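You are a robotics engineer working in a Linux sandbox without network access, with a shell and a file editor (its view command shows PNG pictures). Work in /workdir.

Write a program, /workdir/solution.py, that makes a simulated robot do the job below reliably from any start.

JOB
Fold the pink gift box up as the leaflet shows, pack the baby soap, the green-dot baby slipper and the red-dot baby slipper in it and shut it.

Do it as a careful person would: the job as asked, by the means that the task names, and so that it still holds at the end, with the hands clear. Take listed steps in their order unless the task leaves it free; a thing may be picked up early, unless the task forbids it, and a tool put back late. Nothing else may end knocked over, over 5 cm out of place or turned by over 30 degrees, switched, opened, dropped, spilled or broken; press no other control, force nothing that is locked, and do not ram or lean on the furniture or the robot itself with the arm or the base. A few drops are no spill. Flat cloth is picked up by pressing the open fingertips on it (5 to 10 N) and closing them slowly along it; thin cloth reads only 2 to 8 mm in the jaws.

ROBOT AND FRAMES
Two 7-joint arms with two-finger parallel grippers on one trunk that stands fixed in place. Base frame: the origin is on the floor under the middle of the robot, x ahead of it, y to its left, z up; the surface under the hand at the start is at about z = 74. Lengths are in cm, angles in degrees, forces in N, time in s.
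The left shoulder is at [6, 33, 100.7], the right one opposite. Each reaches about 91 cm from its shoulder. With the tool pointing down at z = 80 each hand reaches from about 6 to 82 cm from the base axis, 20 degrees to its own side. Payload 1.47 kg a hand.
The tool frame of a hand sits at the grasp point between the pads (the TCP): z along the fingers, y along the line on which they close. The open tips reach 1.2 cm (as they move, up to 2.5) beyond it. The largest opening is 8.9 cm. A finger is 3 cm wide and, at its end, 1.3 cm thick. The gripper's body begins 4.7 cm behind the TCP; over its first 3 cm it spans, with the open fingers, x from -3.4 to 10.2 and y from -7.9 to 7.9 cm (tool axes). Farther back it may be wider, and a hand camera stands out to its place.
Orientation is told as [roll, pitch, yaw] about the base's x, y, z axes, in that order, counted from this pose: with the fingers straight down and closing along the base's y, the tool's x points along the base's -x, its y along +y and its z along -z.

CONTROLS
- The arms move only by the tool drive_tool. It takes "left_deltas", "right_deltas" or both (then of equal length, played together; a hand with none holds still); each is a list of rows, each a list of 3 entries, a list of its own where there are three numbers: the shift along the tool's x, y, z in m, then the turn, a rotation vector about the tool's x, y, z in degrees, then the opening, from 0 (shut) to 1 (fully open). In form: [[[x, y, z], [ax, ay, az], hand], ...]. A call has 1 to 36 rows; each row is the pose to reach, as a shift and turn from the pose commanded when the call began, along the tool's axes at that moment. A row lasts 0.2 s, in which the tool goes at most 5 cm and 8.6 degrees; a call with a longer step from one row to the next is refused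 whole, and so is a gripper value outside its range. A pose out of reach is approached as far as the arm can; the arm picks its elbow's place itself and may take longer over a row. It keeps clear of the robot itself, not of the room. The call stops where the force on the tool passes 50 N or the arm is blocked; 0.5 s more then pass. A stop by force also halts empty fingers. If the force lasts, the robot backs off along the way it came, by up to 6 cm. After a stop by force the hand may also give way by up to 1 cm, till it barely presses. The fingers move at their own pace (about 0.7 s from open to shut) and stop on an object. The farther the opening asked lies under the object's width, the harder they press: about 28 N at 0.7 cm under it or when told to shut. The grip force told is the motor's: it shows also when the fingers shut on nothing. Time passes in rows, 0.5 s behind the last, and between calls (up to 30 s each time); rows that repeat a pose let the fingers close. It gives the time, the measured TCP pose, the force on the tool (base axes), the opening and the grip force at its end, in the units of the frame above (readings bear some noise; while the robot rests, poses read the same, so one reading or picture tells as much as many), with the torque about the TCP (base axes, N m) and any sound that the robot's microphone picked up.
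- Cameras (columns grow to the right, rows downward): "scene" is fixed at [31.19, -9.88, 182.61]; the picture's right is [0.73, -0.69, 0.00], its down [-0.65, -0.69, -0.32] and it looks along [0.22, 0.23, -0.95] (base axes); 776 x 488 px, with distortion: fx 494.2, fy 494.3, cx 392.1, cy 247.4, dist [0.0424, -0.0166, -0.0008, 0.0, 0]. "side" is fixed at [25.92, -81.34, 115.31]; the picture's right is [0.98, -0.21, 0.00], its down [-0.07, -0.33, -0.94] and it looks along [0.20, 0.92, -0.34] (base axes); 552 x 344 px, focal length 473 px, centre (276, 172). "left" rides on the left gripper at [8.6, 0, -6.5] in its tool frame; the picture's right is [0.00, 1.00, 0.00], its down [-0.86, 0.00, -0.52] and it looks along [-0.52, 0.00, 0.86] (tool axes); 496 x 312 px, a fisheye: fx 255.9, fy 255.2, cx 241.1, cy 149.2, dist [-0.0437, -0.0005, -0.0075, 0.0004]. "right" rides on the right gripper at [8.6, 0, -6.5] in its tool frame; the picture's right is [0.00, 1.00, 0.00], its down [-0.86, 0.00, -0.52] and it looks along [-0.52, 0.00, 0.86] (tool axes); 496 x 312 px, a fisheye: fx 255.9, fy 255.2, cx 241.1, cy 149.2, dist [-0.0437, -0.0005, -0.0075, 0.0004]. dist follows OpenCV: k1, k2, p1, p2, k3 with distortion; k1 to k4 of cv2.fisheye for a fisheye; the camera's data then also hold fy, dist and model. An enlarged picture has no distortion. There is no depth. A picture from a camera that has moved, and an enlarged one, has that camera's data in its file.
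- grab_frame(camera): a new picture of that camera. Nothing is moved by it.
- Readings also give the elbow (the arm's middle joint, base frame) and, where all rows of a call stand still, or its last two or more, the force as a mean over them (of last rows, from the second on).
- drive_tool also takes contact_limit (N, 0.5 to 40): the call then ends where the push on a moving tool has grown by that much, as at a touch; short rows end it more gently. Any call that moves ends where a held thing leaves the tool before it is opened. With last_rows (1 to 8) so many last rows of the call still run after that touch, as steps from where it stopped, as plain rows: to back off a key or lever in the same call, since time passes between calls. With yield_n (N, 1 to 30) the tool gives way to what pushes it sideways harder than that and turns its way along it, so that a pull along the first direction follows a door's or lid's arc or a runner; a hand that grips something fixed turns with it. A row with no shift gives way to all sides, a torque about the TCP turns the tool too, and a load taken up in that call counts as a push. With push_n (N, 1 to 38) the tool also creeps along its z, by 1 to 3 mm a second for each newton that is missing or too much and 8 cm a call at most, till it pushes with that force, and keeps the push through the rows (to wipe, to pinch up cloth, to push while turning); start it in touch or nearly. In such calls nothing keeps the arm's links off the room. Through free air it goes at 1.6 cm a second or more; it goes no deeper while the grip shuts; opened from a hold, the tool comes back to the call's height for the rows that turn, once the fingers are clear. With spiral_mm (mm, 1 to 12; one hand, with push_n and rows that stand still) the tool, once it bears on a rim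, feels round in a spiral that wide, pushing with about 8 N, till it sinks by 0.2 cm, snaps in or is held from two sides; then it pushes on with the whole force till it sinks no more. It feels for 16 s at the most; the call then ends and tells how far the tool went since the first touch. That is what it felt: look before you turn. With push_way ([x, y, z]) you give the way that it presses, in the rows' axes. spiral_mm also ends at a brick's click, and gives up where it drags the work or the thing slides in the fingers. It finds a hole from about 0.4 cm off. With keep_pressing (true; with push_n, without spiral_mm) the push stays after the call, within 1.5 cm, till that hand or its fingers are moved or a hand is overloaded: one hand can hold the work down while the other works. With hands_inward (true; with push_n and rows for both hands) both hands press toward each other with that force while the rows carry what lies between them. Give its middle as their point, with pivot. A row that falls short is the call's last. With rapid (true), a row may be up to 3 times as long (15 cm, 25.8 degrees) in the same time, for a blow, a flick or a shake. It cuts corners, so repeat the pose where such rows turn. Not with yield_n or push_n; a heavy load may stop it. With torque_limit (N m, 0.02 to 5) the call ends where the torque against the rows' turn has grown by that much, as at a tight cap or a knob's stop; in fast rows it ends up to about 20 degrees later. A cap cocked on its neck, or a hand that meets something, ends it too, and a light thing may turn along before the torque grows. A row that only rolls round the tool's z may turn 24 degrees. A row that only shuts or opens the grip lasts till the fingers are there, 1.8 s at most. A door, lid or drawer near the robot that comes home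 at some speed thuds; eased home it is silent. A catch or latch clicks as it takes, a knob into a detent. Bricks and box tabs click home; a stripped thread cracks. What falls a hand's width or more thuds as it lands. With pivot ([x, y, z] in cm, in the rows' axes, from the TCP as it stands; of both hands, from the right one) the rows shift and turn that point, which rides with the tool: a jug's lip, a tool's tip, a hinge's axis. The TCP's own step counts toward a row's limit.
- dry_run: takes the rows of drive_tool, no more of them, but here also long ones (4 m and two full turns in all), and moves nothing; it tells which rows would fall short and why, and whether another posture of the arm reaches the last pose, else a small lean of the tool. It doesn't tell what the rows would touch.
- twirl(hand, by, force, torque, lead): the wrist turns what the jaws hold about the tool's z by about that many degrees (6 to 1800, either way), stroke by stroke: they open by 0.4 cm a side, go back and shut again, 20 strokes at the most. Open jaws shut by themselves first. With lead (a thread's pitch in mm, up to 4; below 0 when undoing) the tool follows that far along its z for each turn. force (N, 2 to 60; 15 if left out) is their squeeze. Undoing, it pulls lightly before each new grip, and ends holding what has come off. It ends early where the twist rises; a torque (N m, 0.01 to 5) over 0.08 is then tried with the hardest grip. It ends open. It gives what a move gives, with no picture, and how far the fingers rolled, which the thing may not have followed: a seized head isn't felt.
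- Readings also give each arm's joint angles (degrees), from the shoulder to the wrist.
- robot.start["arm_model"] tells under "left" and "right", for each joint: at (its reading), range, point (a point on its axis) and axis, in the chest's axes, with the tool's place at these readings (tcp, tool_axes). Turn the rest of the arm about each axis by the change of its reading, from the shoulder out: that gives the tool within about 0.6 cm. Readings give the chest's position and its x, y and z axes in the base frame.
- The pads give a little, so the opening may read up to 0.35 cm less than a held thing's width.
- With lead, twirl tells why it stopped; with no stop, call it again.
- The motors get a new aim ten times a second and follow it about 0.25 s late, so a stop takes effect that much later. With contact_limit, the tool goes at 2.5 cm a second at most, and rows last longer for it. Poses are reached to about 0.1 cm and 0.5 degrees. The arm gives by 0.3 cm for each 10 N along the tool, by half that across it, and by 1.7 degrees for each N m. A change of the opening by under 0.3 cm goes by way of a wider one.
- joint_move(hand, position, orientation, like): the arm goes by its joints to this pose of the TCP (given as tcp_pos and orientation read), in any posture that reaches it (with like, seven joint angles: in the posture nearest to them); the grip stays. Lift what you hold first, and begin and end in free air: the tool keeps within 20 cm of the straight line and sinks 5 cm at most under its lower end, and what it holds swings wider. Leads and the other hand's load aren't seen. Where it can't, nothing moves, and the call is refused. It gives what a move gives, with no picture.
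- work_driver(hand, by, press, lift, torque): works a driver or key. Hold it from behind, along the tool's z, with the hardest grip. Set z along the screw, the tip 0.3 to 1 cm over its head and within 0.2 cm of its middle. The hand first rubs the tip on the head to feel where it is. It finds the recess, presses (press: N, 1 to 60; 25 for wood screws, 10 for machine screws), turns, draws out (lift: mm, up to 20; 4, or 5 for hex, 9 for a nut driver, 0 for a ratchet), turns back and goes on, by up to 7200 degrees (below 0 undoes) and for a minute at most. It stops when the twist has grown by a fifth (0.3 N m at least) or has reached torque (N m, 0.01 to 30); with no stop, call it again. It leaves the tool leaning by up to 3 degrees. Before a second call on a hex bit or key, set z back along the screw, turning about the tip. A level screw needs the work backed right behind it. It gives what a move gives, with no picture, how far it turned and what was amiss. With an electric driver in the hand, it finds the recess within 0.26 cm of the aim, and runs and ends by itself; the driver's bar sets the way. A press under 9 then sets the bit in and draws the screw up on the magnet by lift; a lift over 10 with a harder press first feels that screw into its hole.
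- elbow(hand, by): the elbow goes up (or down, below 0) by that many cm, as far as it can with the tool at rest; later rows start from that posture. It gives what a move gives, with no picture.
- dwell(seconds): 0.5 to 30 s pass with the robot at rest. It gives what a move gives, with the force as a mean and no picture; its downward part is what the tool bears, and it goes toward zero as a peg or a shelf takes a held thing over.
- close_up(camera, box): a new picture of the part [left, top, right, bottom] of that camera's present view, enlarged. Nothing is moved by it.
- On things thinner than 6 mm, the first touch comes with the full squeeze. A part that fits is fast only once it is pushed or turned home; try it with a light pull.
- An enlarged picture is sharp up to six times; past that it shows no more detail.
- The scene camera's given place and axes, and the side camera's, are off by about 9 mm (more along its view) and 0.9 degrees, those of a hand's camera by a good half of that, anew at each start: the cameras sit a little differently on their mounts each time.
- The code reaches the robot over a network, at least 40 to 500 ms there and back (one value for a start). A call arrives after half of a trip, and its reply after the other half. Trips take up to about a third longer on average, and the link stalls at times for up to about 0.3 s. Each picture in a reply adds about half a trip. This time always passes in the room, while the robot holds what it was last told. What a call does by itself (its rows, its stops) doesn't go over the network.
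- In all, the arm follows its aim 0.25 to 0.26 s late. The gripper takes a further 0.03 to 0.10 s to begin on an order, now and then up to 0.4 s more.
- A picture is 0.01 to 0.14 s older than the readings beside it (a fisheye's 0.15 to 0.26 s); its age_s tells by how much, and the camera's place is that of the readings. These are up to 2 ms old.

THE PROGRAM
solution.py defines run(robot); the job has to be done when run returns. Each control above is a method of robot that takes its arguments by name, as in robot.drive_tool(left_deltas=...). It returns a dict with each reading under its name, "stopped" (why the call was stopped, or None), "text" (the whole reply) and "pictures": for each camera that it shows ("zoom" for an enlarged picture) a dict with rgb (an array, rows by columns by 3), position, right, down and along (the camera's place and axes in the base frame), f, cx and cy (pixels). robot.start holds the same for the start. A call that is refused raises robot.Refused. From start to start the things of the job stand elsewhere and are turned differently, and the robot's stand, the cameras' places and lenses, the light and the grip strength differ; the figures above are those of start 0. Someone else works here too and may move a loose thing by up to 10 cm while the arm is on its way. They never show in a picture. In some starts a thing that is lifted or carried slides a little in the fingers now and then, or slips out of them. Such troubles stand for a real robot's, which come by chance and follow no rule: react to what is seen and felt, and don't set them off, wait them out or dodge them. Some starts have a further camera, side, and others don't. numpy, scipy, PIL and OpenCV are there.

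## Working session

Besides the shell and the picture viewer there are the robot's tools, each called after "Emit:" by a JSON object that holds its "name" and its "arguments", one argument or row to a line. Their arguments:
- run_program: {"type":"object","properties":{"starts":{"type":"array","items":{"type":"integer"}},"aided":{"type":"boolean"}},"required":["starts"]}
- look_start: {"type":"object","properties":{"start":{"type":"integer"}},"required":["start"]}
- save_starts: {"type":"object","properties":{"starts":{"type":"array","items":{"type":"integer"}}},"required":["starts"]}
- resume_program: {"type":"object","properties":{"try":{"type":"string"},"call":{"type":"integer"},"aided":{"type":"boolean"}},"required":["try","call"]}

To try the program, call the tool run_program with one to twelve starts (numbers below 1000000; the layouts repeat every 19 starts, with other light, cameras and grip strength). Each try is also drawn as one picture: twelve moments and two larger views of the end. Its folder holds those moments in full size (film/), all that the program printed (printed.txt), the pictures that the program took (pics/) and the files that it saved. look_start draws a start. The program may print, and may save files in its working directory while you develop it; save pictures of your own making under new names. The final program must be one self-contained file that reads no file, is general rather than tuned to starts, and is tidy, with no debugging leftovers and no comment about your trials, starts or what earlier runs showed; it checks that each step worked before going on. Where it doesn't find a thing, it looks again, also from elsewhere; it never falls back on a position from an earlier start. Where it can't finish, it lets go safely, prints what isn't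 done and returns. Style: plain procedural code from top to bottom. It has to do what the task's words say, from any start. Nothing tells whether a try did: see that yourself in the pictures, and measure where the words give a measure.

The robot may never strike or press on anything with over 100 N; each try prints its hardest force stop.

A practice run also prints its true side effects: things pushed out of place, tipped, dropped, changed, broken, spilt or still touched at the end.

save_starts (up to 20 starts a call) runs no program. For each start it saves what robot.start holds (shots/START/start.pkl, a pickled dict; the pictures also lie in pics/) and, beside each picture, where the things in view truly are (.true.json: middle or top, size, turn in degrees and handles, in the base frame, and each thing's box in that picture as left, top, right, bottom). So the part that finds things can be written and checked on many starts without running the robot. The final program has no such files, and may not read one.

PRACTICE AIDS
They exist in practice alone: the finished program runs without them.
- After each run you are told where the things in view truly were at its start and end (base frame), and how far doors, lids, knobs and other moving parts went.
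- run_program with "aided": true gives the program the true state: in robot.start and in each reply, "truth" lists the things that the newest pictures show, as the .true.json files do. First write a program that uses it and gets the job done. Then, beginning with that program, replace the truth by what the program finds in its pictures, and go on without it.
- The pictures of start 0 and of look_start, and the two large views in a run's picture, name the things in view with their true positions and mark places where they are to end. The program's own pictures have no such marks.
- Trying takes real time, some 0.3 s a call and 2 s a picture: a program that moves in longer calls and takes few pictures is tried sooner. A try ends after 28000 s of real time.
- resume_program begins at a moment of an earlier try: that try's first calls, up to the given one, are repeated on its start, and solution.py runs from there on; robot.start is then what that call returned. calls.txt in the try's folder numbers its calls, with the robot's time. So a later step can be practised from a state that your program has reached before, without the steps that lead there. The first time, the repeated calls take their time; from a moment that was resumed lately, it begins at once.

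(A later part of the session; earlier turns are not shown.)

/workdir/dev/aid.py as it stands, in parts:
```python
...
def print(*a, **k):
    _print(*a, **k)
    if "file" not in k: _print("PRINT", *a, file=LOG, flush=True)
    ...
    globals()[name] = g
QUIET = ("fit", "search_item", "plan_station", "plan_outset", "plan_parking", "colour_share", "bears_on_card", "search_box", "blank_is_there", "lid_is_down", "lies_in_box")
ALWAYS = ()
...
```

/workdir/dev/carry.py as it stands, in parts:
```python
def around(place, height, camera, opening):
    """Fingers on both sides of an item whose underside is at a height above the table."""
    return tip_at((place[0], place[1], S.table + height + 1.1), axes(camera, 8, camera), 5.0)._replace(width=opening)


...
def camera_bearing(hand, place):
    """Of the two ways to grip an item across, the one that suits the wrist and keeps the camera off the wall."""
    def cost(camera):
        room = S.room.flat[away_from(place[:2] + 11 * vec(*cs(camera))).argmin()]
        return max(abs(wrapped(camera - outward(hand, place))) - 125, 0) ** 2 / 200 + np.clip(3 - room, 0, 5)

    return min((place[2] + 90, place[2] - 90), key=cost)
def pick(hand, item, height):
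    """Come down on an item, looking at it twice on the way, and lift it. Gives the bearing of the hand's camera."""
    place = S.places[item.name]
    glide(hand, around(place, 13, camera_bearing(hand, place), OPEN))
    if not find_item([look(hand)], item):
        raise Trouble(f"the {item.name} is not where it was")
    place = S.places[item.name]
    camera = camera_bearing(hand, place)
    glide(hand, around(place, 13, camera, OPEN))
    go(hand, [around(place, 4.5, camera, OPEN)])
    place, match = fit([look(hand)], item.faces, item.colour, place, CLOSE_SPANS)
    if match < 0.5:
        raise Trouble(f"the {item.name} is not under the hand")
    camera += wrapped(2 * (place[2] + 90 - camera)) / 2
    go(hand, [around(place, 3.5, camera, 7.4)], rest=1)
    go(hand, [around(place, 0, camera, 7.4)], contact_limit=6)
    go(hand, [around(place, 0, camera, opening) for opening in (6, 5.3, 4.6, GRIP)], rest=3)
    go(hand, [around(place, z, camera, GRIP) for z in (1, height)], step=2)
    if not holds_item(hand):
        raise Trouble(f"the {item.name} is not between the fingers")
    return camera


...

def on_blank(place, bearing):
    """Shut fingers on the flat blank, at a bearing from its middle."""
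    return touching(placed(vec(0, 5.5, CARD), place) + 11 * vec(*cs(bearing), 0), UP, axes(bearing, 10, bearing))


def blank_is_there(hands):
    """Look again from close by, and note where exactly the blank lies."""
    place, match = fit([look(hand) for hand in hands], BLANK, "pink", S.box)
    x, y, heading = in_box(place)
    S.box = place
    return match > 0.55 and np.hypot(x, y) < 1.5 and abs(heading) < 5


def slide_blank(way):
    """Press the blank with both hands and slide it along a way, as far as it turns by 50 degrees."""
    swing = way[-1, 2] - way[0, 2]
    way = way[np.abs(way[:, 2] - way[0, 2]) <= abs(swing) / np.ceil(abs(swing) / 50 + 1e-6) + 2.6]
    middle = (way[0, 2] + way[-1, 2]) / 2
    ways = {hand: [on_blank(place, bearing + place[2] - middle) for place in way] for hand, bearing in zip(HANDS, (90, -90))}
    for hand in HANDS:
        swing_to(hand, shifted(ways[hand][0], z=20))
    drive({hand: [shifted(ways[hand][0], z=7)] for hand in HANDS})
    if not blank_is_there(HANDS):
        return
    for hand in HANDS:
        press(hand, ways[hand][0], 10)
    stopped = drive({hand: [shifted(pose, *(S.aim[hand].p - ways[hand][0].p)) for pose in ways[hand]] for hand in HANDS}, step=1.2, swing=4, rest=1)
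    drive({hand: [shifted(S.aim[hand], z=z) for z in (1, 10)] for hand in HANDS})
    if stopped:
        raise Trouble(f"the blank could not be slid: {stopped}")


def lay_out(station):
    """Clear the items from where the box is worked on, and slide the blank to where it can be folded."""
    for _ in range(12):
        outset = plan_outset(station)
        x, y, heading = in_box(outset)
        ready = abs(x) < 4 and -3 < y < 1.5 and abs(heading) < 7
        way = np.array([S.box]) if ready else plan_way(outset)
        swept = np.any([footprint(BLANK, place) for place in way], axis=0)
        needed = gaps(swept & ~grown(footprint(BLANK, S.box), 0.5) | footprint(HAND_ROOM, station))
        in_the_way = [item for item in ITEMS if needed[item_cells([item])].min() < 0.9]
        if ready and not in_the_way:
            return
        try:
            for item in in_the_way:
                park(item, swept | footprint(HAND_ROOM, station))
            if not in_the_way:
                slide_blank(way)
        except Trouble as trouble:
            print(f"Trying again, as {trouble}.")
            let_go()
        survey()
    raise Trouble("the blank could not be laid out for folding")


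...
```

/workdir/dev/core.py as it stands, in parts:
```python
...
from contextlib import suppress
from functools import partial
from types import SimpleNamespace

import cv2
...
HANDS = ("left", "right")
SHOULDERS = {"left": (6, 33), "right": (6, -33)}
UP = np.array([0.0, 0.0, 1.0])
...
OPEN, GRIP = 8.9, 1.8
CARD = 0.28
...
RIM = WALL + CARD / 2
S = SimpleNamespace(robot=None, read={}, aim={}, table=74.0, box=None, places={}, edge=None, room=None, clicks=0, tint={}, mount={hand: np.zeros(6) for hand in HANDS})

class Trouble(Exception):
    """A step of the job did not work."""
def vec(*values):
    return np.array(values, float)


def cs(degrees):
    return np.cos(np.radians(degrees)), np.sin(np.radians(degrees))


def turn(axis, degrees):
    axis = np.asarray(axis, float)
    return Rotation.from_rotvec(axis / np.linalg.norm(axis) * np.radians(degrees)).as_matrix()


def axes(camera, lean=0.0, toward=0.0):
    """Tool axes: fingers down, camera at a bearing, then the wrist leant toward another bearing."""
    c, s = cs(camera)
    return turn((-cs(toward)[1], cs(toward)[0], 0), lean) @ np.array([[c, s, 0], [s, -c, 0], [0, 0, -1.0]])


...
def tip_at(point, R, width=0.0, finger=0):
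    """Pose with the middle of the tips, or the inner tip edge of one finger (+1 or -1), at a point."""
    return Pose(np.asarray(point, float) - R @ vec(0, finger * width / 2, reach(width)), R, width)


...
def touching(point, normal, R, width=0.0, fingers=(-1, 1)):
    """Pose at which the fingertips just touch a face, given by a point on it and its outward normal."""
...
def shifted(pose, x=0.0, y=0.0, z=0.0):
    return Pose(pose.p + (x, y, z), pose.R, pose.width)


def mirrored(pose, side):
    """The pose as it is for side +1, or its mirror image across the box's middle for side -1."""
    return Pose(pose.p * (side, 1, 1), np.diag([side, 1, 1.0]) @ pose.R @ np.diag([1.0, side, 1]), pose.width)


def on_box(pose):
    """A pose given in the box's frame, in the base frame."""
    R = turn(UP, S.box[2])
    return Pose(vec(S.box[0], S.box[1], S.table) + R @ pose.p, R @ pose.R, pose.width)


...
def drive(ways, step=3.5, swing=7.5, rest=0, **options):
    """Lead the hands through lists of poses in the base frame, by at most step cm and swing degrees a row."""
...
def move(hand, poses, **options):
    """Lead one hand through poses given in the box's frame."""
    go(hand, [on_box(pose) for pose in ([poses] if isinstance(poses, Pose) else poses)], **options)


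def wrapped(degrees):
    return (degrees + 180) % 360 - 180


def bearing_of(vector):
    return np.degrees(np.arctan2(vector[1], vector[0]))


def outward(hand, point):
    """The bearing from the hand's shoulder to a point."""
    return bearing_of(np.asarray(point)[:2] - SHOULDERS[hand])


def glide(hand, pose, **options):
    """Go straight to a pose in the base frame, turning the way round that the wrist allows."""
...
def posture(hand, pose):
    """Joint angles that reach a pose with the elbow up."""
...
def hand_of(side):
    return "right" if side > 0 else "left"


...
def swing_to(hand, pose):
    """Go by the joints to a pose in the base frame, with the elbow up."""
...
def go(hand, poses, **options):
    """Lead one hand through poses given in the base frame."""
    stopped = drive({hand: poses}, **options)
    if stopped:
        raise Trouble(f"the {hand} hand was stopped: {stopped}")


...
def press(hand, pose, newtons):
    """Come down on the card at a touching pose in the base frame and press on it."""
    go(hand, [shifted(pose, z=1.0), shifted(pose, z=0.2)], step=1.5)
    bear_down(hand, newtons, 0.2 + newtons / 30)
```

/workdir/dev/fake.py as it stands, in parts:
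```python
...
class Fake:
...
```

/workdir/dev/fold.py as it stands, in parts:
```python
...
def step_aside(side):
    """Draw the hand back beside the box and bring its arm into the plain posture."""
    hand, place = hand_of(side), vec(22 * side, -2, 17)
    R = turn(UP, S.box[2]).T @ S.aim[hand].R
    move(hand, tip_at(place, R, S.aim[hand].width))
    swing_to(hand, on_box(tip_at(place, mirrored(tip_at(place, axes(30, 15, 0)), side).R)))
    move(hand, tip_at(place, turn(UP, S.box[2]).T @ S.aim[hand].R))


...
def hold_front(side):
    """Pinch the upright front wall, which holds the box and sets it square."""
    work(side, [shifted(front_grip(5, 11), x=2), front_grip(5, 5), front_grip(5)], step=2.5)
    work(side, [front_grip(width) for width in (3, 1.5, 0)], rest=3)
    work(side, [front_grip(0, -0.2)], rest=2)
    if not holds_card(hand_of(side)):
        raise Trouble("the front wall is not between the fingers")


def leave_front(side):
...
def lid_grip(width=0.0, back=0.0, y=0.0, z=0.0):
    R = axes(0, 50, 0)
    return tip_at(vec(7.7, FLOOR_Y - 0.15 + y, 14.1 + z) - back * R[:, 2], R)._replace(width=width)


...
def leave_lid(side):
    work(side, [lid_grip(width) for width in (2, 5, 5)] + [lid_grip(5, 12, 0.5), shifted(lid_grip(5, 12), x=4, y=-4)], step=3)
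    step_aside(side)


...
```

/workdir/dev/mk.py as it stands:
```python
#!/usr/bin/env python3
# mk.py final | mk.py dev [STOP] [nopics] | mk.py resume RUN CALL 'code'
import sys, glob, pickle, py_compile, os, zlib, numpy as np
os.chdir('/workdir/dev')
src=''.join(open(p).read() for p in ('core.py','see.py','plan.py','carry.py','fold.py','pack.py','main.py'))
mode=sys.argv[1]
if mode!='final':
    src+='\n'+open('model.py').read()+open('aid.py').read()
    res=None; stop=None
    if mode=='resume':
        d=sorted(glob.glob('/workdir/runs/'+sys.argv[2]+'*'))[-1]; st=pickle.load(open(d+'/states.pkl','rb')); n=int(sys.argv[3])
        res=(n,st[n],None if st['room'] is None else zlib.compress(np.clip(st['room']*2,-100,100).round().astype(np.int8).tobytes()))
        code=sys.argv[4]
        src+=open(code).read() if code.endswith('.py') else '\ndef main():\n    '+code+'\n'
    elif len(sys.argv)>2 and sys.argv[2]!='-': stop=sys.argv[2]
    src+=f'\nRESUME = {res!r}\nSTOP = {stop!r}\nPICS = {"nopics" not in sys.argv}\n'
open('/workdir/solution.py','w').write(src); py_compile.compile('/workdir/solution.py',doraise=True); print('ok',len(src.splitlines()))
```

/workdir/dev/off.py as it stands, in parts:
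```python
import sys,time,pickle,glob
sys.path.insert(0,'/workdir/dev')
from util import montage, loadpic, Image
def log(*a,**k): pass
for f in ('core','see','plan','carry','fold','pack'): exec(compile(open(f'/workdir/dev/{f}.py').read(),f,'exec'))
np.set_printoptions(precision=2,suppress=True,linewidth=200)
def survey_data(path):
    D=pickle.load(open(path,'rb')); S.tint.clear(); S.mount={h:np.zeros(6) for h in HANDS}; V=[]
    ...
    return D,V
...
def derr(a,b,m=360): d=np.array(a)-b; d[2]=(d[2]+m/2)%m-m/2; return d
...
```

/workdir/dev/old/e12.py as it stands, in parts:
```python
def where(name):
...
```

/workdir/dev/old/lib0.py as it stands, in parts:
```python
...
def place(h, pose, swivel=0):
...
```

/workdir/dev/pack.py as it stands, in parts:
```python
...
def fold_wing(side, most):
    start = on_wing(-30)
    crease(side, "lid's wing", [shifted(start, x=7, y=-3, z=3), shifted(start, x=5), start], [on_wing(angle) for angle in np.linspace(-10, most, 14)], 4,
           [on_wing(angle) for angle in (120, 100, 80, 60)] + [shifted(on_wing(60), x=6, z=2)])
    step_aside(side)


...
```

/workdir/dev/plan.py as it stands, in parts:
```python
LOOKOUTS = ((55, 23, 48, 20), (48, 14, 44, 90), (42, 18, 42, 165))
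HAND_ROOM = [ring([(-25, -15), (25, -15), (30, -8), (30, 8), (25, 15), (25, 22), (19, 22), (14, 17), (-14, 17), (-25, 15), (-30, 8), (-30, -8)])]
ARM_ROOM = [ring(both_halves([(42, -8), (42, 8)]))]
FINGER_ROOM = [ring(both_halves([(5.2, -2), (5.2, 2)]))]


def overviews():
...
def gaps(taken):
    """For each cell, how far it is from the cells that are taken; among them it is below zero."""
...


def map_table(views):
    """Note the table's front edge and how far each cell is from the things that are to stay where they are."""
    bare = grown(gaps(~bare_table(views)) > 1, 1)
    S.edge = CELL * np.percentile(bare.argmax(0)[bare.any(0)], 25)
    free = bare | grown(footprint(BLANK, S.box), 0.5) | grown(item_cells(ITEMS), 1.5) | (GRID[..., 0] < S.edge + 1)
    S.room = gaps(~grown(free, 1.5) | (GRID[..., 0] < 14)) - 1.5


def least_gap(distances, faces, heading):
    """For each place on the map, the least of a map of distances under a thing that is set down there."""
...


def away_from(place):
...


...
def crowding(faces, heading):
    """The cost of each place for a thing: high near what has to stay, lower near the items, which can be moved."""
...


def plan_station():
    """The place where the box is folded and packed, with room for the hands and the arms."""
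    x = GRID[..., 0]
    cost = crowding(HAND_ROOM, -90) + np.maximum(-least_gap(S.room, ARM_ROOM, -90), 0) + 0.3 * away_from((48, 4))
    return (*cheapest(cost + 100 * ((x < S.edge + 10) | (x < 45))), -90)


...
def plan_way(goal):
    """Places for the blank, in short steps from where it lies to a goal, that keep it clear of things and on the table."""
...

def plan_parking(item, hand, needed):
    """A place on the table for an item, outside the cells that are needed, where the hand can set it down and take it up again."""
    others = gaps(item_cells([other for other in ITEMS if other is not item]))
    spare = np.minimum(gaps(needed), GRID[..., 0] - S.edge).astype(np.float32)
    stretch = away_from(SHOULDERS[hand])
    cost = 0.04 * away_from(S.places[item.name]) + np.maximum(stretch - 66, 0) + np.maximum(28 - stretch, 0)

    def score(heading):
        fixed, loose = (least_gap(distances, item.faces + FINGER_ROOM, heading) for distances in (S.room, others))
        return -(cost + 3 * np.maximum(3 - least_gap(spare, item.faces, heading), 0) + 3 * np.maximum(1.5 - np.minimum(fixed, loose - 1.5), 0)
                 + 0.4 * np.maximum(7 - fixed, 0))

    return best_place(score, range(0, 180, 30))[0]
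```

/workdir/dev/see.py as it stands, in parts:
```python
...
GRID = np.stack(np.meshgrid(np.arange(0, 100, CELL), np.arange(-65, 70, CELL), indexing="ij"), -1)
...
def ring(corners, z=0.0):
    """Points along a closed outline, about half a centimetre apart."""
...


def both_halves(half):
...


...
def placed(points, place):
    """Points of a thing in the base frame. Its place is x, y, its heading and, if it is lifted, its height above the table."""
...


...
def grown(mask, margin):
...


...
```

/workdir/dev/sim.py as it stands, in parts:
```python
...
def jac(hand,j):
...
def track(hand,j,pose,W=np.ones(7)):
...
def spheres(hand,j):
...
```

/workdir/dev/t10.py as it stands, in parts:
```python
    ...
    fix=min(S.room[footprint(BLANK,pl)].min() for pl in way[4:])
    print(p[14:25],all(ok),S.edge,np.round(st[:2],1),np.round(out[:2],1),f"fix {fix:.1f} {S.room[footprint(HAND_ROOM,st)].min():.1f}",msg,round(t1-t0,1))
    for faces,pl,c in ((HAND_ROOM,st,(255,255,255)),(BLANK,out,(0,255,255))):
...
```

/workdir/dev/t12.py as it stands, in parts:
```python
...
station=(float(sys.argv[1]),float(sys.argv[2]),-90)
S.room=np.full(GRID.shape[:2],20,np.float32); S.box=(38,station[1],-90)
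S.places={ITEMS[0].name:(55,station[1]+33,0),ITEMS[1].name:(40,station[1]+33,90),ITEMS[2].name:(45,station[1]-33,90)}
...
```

```bash
cd /workdir/dev; grep -n -B8 -A6 "stopped" ../runs/068_start3/log.txt ../runs/068_start1/log.txt | grep -v "search_item\|fit " | cut -d: -f2- | cut -c1-260 | grep -B7 -A4 "50\|passed" | head -40
cat > t13.py <<'E'
from fake import *
S.robot=Fake()
def swivelled(pose,j3):
    j=posture('left',pose)
    for i in range(80):
        p,R,J=jac('left',j); free=np.linalg.svd(J)[2][-1]
        j=track('left',j+free*np.sign(free[2])*np.clip(j3-j[2],-1.5,1.5),pose)
    return j
for x in (30,45,60):
  for y in (38,46):
    for cam in (0,90,-90):
        pose=around((x,y),0,cam,7.4); row=[]
        for j3 in (0,-15,-30,-45):
            j=swivelled(pose,j3); sp=spheres('left',j); m=max((c[1]+r,n) for c,r,n in sp[:10]); row.append(f"{m[0]-y:5.1f} {m[1]:6s} e{sp[8][0][1]:.0f}")
        print(x,y,cam,' | '.join(row),j.round())
E
python3 t13.py
```

```text
../runs/068_start3/log.txt-29- . #28 drive t=50 L[30.53 -25.15 5.02] F[-0.3 0.1 0.7] w7.42 j[ 4 17 -7 125 -9 36 -101]
../runs/068_start3/log.txt-30- . #29 drive t=52 L[30.53 -25.32 1.6 ] F[0.3 -0.1 0.4] w7.42 j[ 6 22 -10 126 -8 31 -102]
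../runs/068_start3/log.txt-31- . #30 drive t=54 L[30.58 -25.38 1.04] F[0.2 -0.1 0.2] w4.8 j[ 6 22 -10 126 -8 31 -102]
../runs/068_start3/log.txt-32- . #31 drive t=56 L[30.58 -25.21 5.48] F[-0.2 0. -0.5] w4.8 j[ 6 16 -9 125 -8 37 -102]
../runs/068_start3/log.txt-33- #31 pick left green = 254.20
--
../runs/068_start3/log.txt-38-> #34 survey
../runs/068_start3/log.txt-39- . #35 drive t=66 L[30.88 -32.66 28.9 ] F[0.5 0.2 -0.5] w8.89 j[ 8 24 -21 74 3 90 -42]
../runs/068_start3/log.txt-40- . #36 drive t=68 R[-11.19 14.13 31.34] F[0.1 0.1 -0.2] w8.88 j[ 12 10 -1 88 12 104 -153]
../runs/068_start3/log.txt-41- . #37 joint t=71 R[-18.13 13.58 37.3 ] F[0.8 -0.2 -0.3] w8.88 j[ 8 -24 1 124 6 56 -14]
../runs/068_start3/log.txt-42- . #38 joint t=73 L[22.41 -14.19 37.36] F[0.6 -0.2 -0.5] w8.89 j[10 -24 -1 123 5 56 -13]
--
../runs/068_start3/log.txt-56- #49 blank_is_there = True
../runs/068_start3/log.txt-57- . #50 drive t=101 L[5.12 -3.19 0.64] F[0.3 0.1 0. ] w0.01 j[27 29 2 113 14 38 84]
../runs/068_start3/log.txt-58- . #51 drive t=103 L[5.09 -3.22 0.49] F[1.7 0.9 6.6] w0.01 j[27 29 2 113 14 38 84]
../runs/068_start3/log.txt-59- . #52 drive t=104 L[5.1 -3.22 0.48] F[1.5 1.1 9.6] w0.01 j[27 29 2 114 14 37 83]
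../runs/068_start3/log.txt-60- . #53 drive t=105 R[-5.13 13.7 0.8 ] F[0.2 -0.6 -0.7] w0.0 j[24 9 3 147 20 18 122]
../runs/068_start3/log.txt-61- . #54 drive t=107 R[-5.16 13.68 0.49] F[0.5 1.5 4.2] w0.0 j[24 10 3 146 20 17 122]
../runs/068_start3/log.txt-62- . #55 drive t=108 R[-5.17 13.68 0.48] F[0.1 0.1 9. ] w0.0 j[24 10 3 147 21 17 121]
../runs/068_start3/log.txt-63- . #56 drive t=110 L[7.86 -6.1 0.52] F[-0.3 0.7 0.4] w0.01 j[24 27 2 116 15 37 78] R[-2.45 10.73 0.51] F[-0.3 -0.6 1.9] w0.0 j[28 13 2 141 16 18 129]
64:  !! #56 stopped stopped in row 9 (right hand): the force on the tool passed its limit at 50 N (the readings are from after the stop); the commanded pose is now the measured one
../runs/068_start3/log.txt-65- . #57 drive t=112 L[7.98 -6.27 10.3 ] F[0.4 0.3 -0.9] w0.01 j[24 17 0 113 13 50 82] R[-2.43 10.55 10.62] F[0.4 -0.1 0.3] w0.0 j[29 -2 0 138 10 36 136]
66:PRINT Trying again, as the blank could not be slid: stopped in row 9 (right hand): the force on the tool passed its limit at 50 N (the readings are from after the stop); the commanded pose is now the measured one.
../runs/068_start3/log.txt-67- . #58 drive t=114 L[8.01 -6.35 12.45] F[-0.2 1. 0.1] w0.99 j[24 15 0 112 12 54 82]
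../runs/068_start3/log.txt-68- . #59 drive t=115 R[-2.67 10.68 12.48] F[0.3 1.1 -0.7] w1.01 j[29 -4 0 138 9 39 136]
../runs/068_start3/log.txt-69-> #59 survey
../runs/068_start3/log.txt-70- . #60 drive t=118 L[8.01 -6.41 28.73] F[0.7 -0.6 0.6] w8.87 j[23 9 0 95 10 76 87]
30 38 0  11.3 neck0  e36 |  11.9 neck0  e37 |  12.6 neck0  e39 |  13.4 neck1  e41 [ 29. -16. -45. 166. -23.  36.   6.]
30 38 90  11.2 neck0  e35 |  12.3 neck0  e37 |  13.6 neck0  e39 |  15.0 neck1  e41 [ 19. -21. -45. 172. -16.  28.  81.]
30 38 -90   9.8 neck0  e35 |  10.5 neck0  e38 |  11.0 neck1  e40 |  11.8 neck1  e43 [ 28. -23. -45. 172. -49.  32. -61.]
30 46 0   9.3 neck0  e36 |   9.7 neck0  e37 |  10.2 neck0  e38 |  10.8 neck0  e40 [ 16. -10. -45. 161. -19.  34. -11.]
30 46 90   8.7 w7top  e36 |   9.3 neck0  e37 |  10.1 neck0  e38 |  11.1 neck0  e39 [  9. -13. -45. 165.  -5.  29.  59.]
30 46 -90   7.7 neck0  e35 |   8.5 neck0  e36 |   9.2 neck0  e38 |   9.9 neck0  e40 [ 12. -17. -45. 169. -46.  26. -80.]
45 38 0  11.7 neck0  e37 |  11.1 neck0  e36 |  10.4 neck0  e34 |   9.4 neck0  e31 [ 39.  17. -45. 136.  18.  41. -20.]
45 38 90  12.4 neck0  e38 |  11.8 neck0  e36 |  11.2 neck0  e35 |  10.3 neck0  e33 [ 36.  13. -45. 142.  32.  34.  55.]
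45 38 -90   9.9 neck0  e37 |   9.6 neck0  e36 |   9.1 neck0  e34 |   8.4 neck0  e32 [ 42.  11. -45. 146.  -0.  26. -92.]
45 46 0  10.4 neck0  e40 |   9.6 neck0  e38 |   8.7 neck0  e36 |   7.4 neck0  e33 [ 28.  21. -45. 133.  19.  42. -31.]
45 46 90  10.8 neck0  e40 |  10.0 neck0  e38 |   9.1 neck0  e36 |   8.7 w7top  e34 [ 25.  18. -45. 137.  33.  38.  43.]
45 46 -90   8.6 neck0  e39 |   8.0 neck0  e37 |   7.3 neck0  e36 |   6.1 neck0  e34 [  31.   14.  -45.  143.    5.   25. -107.]
60 38 0  11.9 neck0  e38 |  10.8 neck0  e34 |   9.6 neck0  e31 |   8.2 neck0  e26 [ 32.  45. -45.  99.  35.  60. -27.]
60 38 90  13.6 neck0  e39 |  12.3 neck0  e35 |  11.0 neck0  e32 |   9.7 neck0  e27 [ 31.  40. -45. 107.  46.  53.  52.]
60 38 -90   9.5 neck0  e37 |   8.5 neck0  e33 |   7.2 neck0  e30 |   5.5 neck0  e25 [  39.   40.  -45.  111.   28.   43. -111.]
60 46 0  10.8 neck0  e41 |   9.6 neck0  e37 |   8.3 neck0  e34 |   6.8 neck0  e29 [ 23.  47. -45.  96.  34.  61. -34.]
60 46 90  12.4 neck0  e42 |  11.0 neck0  e38 |   9.7 neck0  e35 |   8.7 w7top  e31 [ 22.  43. -45. 102.  46.  56.  45.]
60 46 -90   8.5 neck0  e40 |   7.3 neck0  e36 |   5.7 neck0  e32 |   3.9 neck0  e28 [  30.   41.  -45.  109.   30.   43. -120.]
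```

```bash
cd /workdir/dev; python3 - <<'E'
import re
def sub(f,a,b,n=1):
    s=open(f).read(); assert a in s,(f,a); open(f,'w').write(s.replace(a,b) if n==0 else s.replace(a,b,n))
sub('core.py','edge=None, room=None','edge=None, wall=None, room=None')
sub('plan.py','''"""Note the table's front edge and how far each cell is from the things that are to stay where they are."""''','''"""Note the table's front edge, the wall at its left and how far each cell is from the things that are to stay where they are."""''')
sub('plan.py','''    S.room = gaps(~grown(free, 1.5) | (GRID[..., 0] < 14)) - 1.5
''','''    S.room = gaps(~grown(free, 1.5) | (GRID[..., 0] < 14)) - 1.5
    S.wall = np.median(np.where(bare, GRID[..., 1], 0).max(1)[np.abs(GRID[:, 0, 0] - S.edge - 20) < 15])
''')
sub('plan.py','''    x = GRID[..., 0]
    cost = crowding(HAND_ROOM, -90) + np.maximum(-least_gap(S.room, ARM_ROOM, -90), 0) + 0.3 * away_from((48, 4))
''','''    x, y = GRID.transpose(2, 0, 1)
    cost = crowding(HAND_ROOM, -90) + 4 * np.maximum(y + ARM_ROOM - S.wall, 0) + 0.3 * away_from((48, S.wall - ARM_ROOM - 1))
''')
sub('plan.py','ARM_ROOM = [ring(both_halves([(42, -8), (42, 8)]))]\n','')
sub('plan.py','FINGER_ROOM = [ring(both_halves([(5.2, -2), (5.2, 2)]))]\n','FINGER_ROOM = [ring(both_halves([(5.2, -2), (5.2, 2)]))]\nARM_ROOM, WRIST_ROOM = 48.5, 14.5\n')
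sub('plan.py','np.maximum(28 - stretch, 0)\n','np.maximum(28 - stretch, 0) + 0.5 * np.maximum(GRID[..., 1] + WRIST_ROOM - S.wall, 0)\n')
sub('carry.py','''    """Fingers on both sides of an item whose underside is at a height above the table."""
    return tip_at((place[0], place[1], S.table + height + 1.1), axes(camera, 8, camera), 5.0)._replace(width=opening)
''','''    """Fingers on both sides of an item whose underside is at a height above the table. Near the wall the wrist leans away from it."""
    roll = np.clip(2.3 * (place[1] + WRIST_ROOM - S.wall), 0, 12) * cs(camera)[0]
    R = turn((*cs(camera), 0), roll) @ axes(camera, 8, camera)
    return tip_at((place[0], place[1], S.table + height + 1.1), R, 5.0)._replace(width=opening)
''')
sub('carry.py','''        return max(abs(wrapped(camera - outward(hand, place))) - 125, 0) ** 2 / 200 + np.clip(3 - room, 0, 5)
''','''        twist, swing = (abs(wrapped(camera - bearing)) for bearing in (outward(hand, place), bearing_of(S.aim[hand].R[:, 0])))
        return max(twist - 125, 0) ** 2 / 200 + np.clip(6 - room, 0, 8) / 2 + swing / 500
''')
sub('carry.py','''lift it. Gives the bearing of the hand's camera."""''','''lift it."""''')
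sub('carry.py','    glide(hand, around(place, 13, camera_bearing(hand, place), OPEN))','    swing_to(hand, around(place, 13, camera_bearing(hand, place), OPEN))')
sub('carry.py','    glide(hand, around(place, 13, camera, OPEN))','    swing_to(hand, around(place, 13, camera, OPEN))')
sub('carry.py','''is not between the fingers")
    return camera
''','''is not between the fingers")
''')
s=open('carry.py').read()
a=s.index('def on_blank'); b=s.index('def blank_is_there')
s=s[:a]+s[b:]
a=s.index('def slide_blank'); b=s.index('def lay_out')
s=s[:a]+'''def slide_blank(way):
    """Press the blank with both hands and slide it along a way, as far as they can go."""
    way, anchors = plan_stroke(way)
    middle = (way[0, 2] + way[-1, 2]) / 2
    ways = {}
    for hand, anchor, camera in zip(HANDS, anchors, (65, -65)):
        ways[hand] = [touching(placed(anchor, place), UP, axes(camera + place[2] - middle, 8, camera + place[2] - middle)) for place in way]
        swing_to(hand, shifted(ways[hand][0], z=20))
    drive({hand: [shifted(ways[hand][0], z=8)] for hand in HANDS})
    if not blank_is_there(HANDS):
        return
    for hand in HANDS:
        press(hand, ways[hand][0], 8)
    pressed = {hand: [shifted(pose, z=S.aim[hand].p[2] - ways[hand][0].p[2]) for pose in ways[hand]] for hand in HANDS}
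    stopped = drive(pressed, step=1.0, swing=3, rest=1)
    drive({hand: [shifted(S.aim[hand], z=z) for z in (1, 10)] for hand in HANDS})
    if stopped:
        raise Trouble(f"the blank could not be slid: {stopped}")


'''+s[b:]
open('carry.py','w').write(s)
sub('plan.py','''def plan_parking(''','''def plan_stroke(way):
    """Two spots far apart on the blank for the left and the right hand, and the part of a way that they can cover on the table."""
    def merit(pair):
        left, right = (np.array([placed(anchor, place)[:2] for place in way]) for anchor in pair)
        good = (left[:, 1] - right[:, 1] > 22) & (np.abs(way[:, 2] - way[0, 2]) < 95)
        for hand, track in zip(HANDS, (left, right)):
            stretch = np.linalg.norm(track - SHOULDERS[hand], axis=1)
            good &= (track[:, 0] > S.edge + 2.5) & (stretch > 28) & (stretch < 69)
        return np.argmin(np.r_[good, False]), np.min(left[:, 1] - right[:, 1])

    pair = max((pair for pair in permutations(ANCHORS, 2) if np.linalg.norm(pair[0] - pair[1]) > 30), key=merit)
    return way[:max(merit(pair)[0], 6)], pair


def plan_parking(''')
sub('plan.py','ARM_ROOM, WRIST_ROOM','ANCHORS = [vec(x, y, CARD) for x, y in both_halves([(6, -9.3), (13, -8.8), (20.7, -2.5), (20.7, 2.5), (12.8, 9), (12, 19), (6, 21), (5.5, 26.7)])]\nARM_ROOM, WRIST_ROOM')
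sub('core.py','from functools import partial\n','from functools import partial\nfrom itertools import permutations\n')
sub('fold.py','''    hand, place = hand_of(side), vec(22 * side, -2, 17)
    R = turn(UP, S.box[2]).T @ S.aim[hand].R
    move(hand, tip_at(place, R, S.aim[hand].width))
    swing_to(hand, on_box(tip_at(place, mirrored(tip_at(place, axes(30, 15, 0)), side).R)))
    move(hand, tip_at(place, turn(UP, S.box[2]).T @ S.aim[hand].R))
''','''    hand, plain = hand_of(side), on_box(mirrored(tip_at((22, -2, 17), axes(30, 15, 0)), side))
    here = S.aim[hand]
    go(hand, [here._replace(p=plain.p + 6 * (here.R - plain.R)[:, 2])])
    swing_to(hand, plain)
    go(hand, [plain])
''')
sub('fold.py','[lid_grip(5, 12, 0.5), shifted(lid_grip(5, 12), x=4, y=-4)]','[lid_grip(5, 12, 0.5), shifted(lid_grip(5, 12), y=-4)]')
sub('pack.py','[shifted(start, x=7, y=-3, z=3), shifted(start, x=5), start]','[shifted(start, x=5, y=-5, z=3), shifted(start, x=5), start]')
E
sed -i 's/^S.room=np.full/S.wall=station[1]+49; S.room=np.full/; s/^show(report.*/show(report(S.robot.rec),lambda o:o["left"][0]>station[1]+44 or o["arms"][0]<5 or o["lim"][0]<15)\nif len(sys.argv)>3: [print(r[1],r[3][r[2][0]].round()) for r in S.robot.rec[::3] if sys.argv[3] in r[0]]/' t12.py; python3 t12.py 47.5 4 lower_lid | cut -c1-170
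```

```text
time 669.0000000000089 calls 242
rise<overviews<<lambda>                        left=44.7:elbow arms=18.6:knuckle/knuckle lim=14.0:l7 j6=74.0:r low=42.1:rw7
lift_walls                                     left=43.2:neck1 arms=4.6:w7top/knuckle lim=20.4:r7 j6=22.5:r low=12.8:lw7
crease<crease_walls                            left=0.0: arms=9.9:wrist/w7top lim=14.6:r7 j6=31.4:r low=9.9:rw7
step_aside                                     left=44.2:neck0 arms=15.2:knuckle/knuckle lim=14.6:r7 j6=46.6:r low=26.8:lw7
hold_lid                                       left=48.7:neck0 arms=16.8:knuckle/w7 lim=49.4:l4 j6=53.4:r low=21.7:lw7
step_aside<leave_lid                           left=48.0:neck0 arms=24.5:knuckle/w7 lim=44.3:r4 j6=52.8:r low=27.7:lw7
glide<round_lid<pack                           left=48.3:neck0 arms=34.1:cam/knuckle lim=25.3:l4 j6=37.7:l low=24.6:lw7
swing_to<pick<pack*                            left=48.7:neck0 arms=37.5:cam/knuckle lim=30.0:l4 j6=47.4:l low=28.6:lw7
pick<pack                                      left=48.8:neck0 arms=37.7:elbow2/neck1 lim=33.5:l4 j6=34.7:l low=15.6:lw7
step_aside<pack                                left=44.1:neck0 arms=15.2:knuckle/knuckle lim=2.4:l7 j6=46.3:l low=31.2:lw7
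crease<fold_wing                               left=48.8:neck0 arms=12.3:knuckle/knuckle lim=36.6:l4 j6=30.7:r low=16.4:lw7
step_aside<fold_wing                           left=48.1:w7top arms=24.4:knuckle/w7 lim=37.1:r4 j6=52.8:r low=21.2:lw7
lower_lid                                      left=0.0: arms=17.5:knuckle/w7 lim=0.2:r7 j6=26.9:r low=19.1:rw7
235 [ 14.  -2.   5. 114.   8.  73.  95.]
235 [ 17.  10.   7.  93.   4.  89. 114.]
235 [ 22.  20.  10.  81.   3.  90. 121.]
235 [ 27.  33.  11.  63.   1.  94. 127.]
236 [ 27.  33.  11.  70.   1.  88. 126.]
236 [ 27.  32.  11.  73.   1.  85. 126.]
236 [ 27.  32.  11.  75.   1.  83. 126.]
236 [ 27.  31.  11.  78.   1.  80. 126.]
236 [ 27.  30.  11.  83.   1.  76. 127.]
237 [ 28.  25.  11.  92.  -1.  69. 128.]
237 [ 29.  20.  11.  99.  -3.  62. 131.]
237 [ 31.  17.  11. 106.  -5.  56. 134.]
237 [ 32.  14.  10. 112.  -9.  50. 138.]
237 [ 34.  12.  10. 118. -13.  44. 142.]
237 [ 36.  11.   9. 122. -19.  38. 149.]
237 [ 38.  10.   8. 126. -27.  33. 156.]
237 [ 40.  10.   6. 129. -36.  30. 166.]
237 [ 42.  11.   4. 130. -43.  28. 173.]
238 [ 43.  11.   4. 131. -45.  27. 175.]
238 [ 42.  11.   5. 131. -41.  27. 172.]
238 [ 40.  12.   7. 131. -34.  28. 165.]
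238 [ 35.  15.  11. 127. -19.  33. 151.]
238 [ 36.  16.  11. 128. -20.  31. 152.]
239 [ 35.  15.  11. 127. -19.  32. 151.]
239 [ 35.  11.  12. 126. -16.  37. 148.]
239 [ 34.   7.  13. 124. -13.  43. 146.]
240 [ 30.  -2.  10. 130.  -9.  44. 136.]
240 [ 25.  -9.   3. 137.  -6.  44. 122.]
241 [ 21. -12.  -2. 138.  -3.  45. 108.]
241 [ 19. -11.  -2. 137.   3.  47.  94.]
241 [ 17. -11.  -1. 136.  10.  50.  81.]
241 [ 15. -10.  -1. 135.  16.  52.  67.]
```

```bash
cd /workdir/dev; python3 - <<'E'
s=open('t10.py').read()
s=s.replace("print(p[14:25],all(ok),S.edge,","S0=S.box; strokes=[]\n    for k in range(6):\n        w,pair=plan_stroke(plan_way(out)); strokes.append((len(w),round(w[-1,2]-w[0,2]),pair[0][:2].tolist(),pair[1][:2].tolist())); S.box=tuple(w[-1])\n        if np.linalg.norm(derr(S.box,out))<1: break\n    S.box=S0; msg+=str(strokes)\n    print(p[14:25],all(ok),S.edge,S.wall,")
open('t10.py','w').write(s)
E
python3 t10.py
```

```text
056_start12 True 20.0 49.5 [48.  0.] [36. -1.] fix 3.0 3.3  baby  -1.1->[ 34.   33.5 120. ] gap 3.3 fix 12.5 green -5.5->[47.5 35.5 90. ] gap 3.0 fix 11.6 red-d 1.0->[ 71.  -30.5  90. ] gap 3.0 fix 8.0[(25, -27, [-12.8, 9.0], [20.7, -2.5])] 2.6
056_start17 True 20.0 58.5 [48.  9.] [37.  7.] fix 3.1 3.0  green -11.0->[ 35.5  43.  120. ] gap 3.2 fix 12.0 red-d -1.8->[ 70.5 -21.5  90. ] gap 3.0 fix 5.8[(23, 16, [-20.7, 2.5], [20.7, 2.5])] 2.1
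056_start2/ True 40.0 54.0 [50.   4.5] [48.5  2. ] fix 2.1 7.6  red-d -3.5->[ 70.5 -26.   90. ] gap 3.0 fix 7.0[(21, 10, [-20.7, -2.5], [20.7, 2.5])] 1.3
056_start3/ True 35.5 59.0 [48.   9.5] [44.  12.5] fix 2.9 7.1  green -7.9->[58.5 44.5 90. ] gap 3.0 fix 11.9 red-d 0.5->[ 72.  -23.5 120. ] gap 2.9 fix 3.0[(24, 68, [6.0, -9.3], [-12.0, 19.0]), (35, 78, [-20.7, -2.5], [12.0, 19.0])] 8.0
066_start19 True 30.0 54.0 [48.   4.5] [42.  4.] fix 3.0 9.5  baby  -1.4->[59.  39.5 60. ] gap 3.2 fix 10.4 green -4.3->[42. 40. 90.] gap 3.0 fix 10.5 red-d -1.6->[ 73. -29. 150.] gap 3.2 fix 1.5[(36, 84, [-13.0, -8.8], [12.0, 19.0])] 5.6
066_start22 True 35.0 59.0 [48.   9.5] [43.5  9.5] fix 3.0 8.5  green -8.0->[58.5 44.5 90. ] gap 3.0 fix 12.5 red-d 0.5->[ 78.5 -24.  150. ] gap 3.2 fix 1.5[(26, 78, [6.0, -9.3], [-6.0, 21.0]), (31, 68, [-13.0, -8.8], [12.8, 9.0]), (20, 0, [-20.7, 2.5], [20.7, -2.5])] 7.7
066_start36 True 20.0 59.0 [48.   9.5] [37.  7.] fix 3.1 3.5  green -11.5->[ 36.  44. 120.] gap 3.3 fix 11.5 red-d -1.4->[ 71.  -21.5 120. ] gap 3.2 fix 6.5[(23, 16, [-20.7, 2.5], [20.7, 2.5])] 1.7
```

View /workdir/v.png

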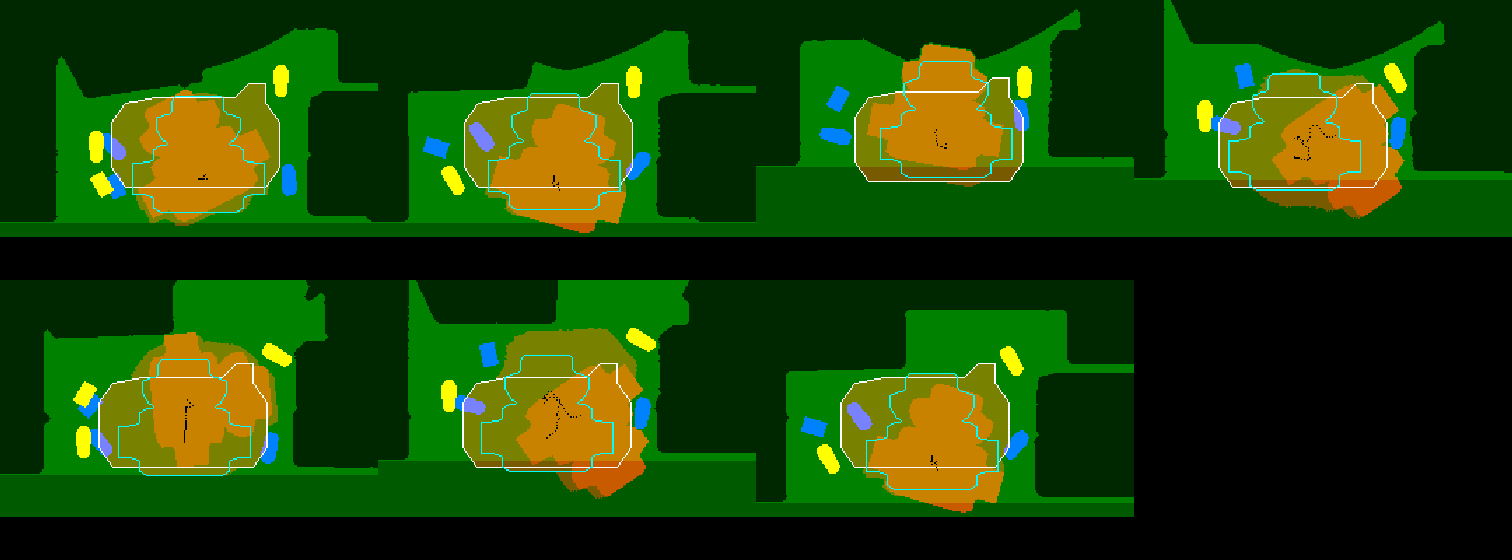

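```bash
cd /workdir/dev; cat > ed.py <<'E'
def sub(f,a,b,n=1):
    s=open(f).read(); assert a in s,(f,a); open(f,'w').write(s.replace(a,b) if n==0 else s.replace(a,b,n))
def between(f,a,b,new):
    s=open(f).read(); i=s.index(a); j=s.index(b,i) if b else len(s); open(f,'w').write(s[:i]+new+s[j:])
E
python3 - <<'E'
from ed import *
between('plan.py','HAND_ROOM =','FINGER_ROOM','HAND_ROOM = [ring([(-24, -14), (24, -14), (29, -8), (29, 2), (26, 8), (25, 22), (18, 22), (14, 17), (-14, 17), (-24, 14), (-26, 8), (-29, 2), (-29, -8)])]\n')
sub('plan.py','np.maximum(stretch - 66, 0)','2 * np.maximum(stretch - 65, 0)')
sub('plan.py','3 * np.maximum(3 - least_gap(spare','3 * np.maximum(2.4 - least_gap(spare')
sub('carry.py','.min() < 0.9]','.min() < 0.4]')
sub('aid.py','"plan_parking",','"plan_parking", "camera_bearing",')
E
python3 t10.py | cut -c1-230; python3 mk.py dev
```

```text
056_start12 True 20.0 49.5 [48.  0.] [36. -1.] fix 3.0 3.5  baby  0.5->[ 34.   31.5 120. ] gap 2.7 fix 14.5 green -4.5->[47.5 34.  90. ] gap 2.5 fix 12.2[(25, -27, [-12.8, 9.0], [20.7, -2.5])] 1.7
056_start17 True 20.0 58.5 [48.  9.] [37.  7.] fix 3.1 3.0  green -9.5->[ 36.   41.5 120. ] gap 2.5 fix 13.5 red-d -0.7->[ 69.5 -21.   90. ] gap 2.5 fix 6.5[(23, 16, [-20.7, 2.5], [20.7, 2.5])] 1.7
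056_start2/ True 40.0 54.0 [50.   5.5] [48.5  2. ] fix 2.1 7.0  red-d 0.7->[ 68. -25.  90.] gap 2.5 fix 7.8[(21, 10, [-20.7, -2.5], [20.7, 2.5])] 1.2
056_start3/ True 35.5 59.0 [48.   9.5] [44.  12.5] fix 2.9 6.9  green -4.6->[56.  41.5 60. ] gap 2.5 fix 12.6 red-d 0.5->[ 70.5 -23.5 120. ] gap 2.1 fix 3.0[(24, 68, [6.0, -9.3], [-12.0, 19.0]), (35, 78, [-20.7, -2.5], [12.0, 19.0
066_start19 True 30.0 54.0 [48.   4.5] [42.  4.] fix 3.0 10.5  green -3.3->[42.  38.5 90. ] gap 2.5 fix 12.0 red-d -0.7->[ 37. -28.  60.] gap 2.0 fix 3.0[(36, 84, [-13.0, -8.8], [12.0, 19.0])] 4.6
066_start22 True 35.0 59.0 [48.   9.5] [43.5  9.5] fix 3.0 10.2  green -4.7->[56.  41.5 60. ] gap 2.5 fix 13.2 red-d 0.5->[ 67.  -25.5  90. ] gap 0.5 fix 2.6[(22, 58, [6.0, -9.3], [-12.0, 19.0]), (35, 87, [-13.0, -8.8], [12.0, 19.
066_start36 True 20.0 59.0 [48.   9.5] [37.  7.] fix 3.1 3.5  green -9.8->[ 36.  42. 120.] gap 2.5 fix 13.5 red-d -0.5->[ 69.5 -20.5  90. ] gap 2.5 fix 8.7[(23, 16, [-20.7, 2.5], [20.7, 2.5])] 1.2
ok 1357
```

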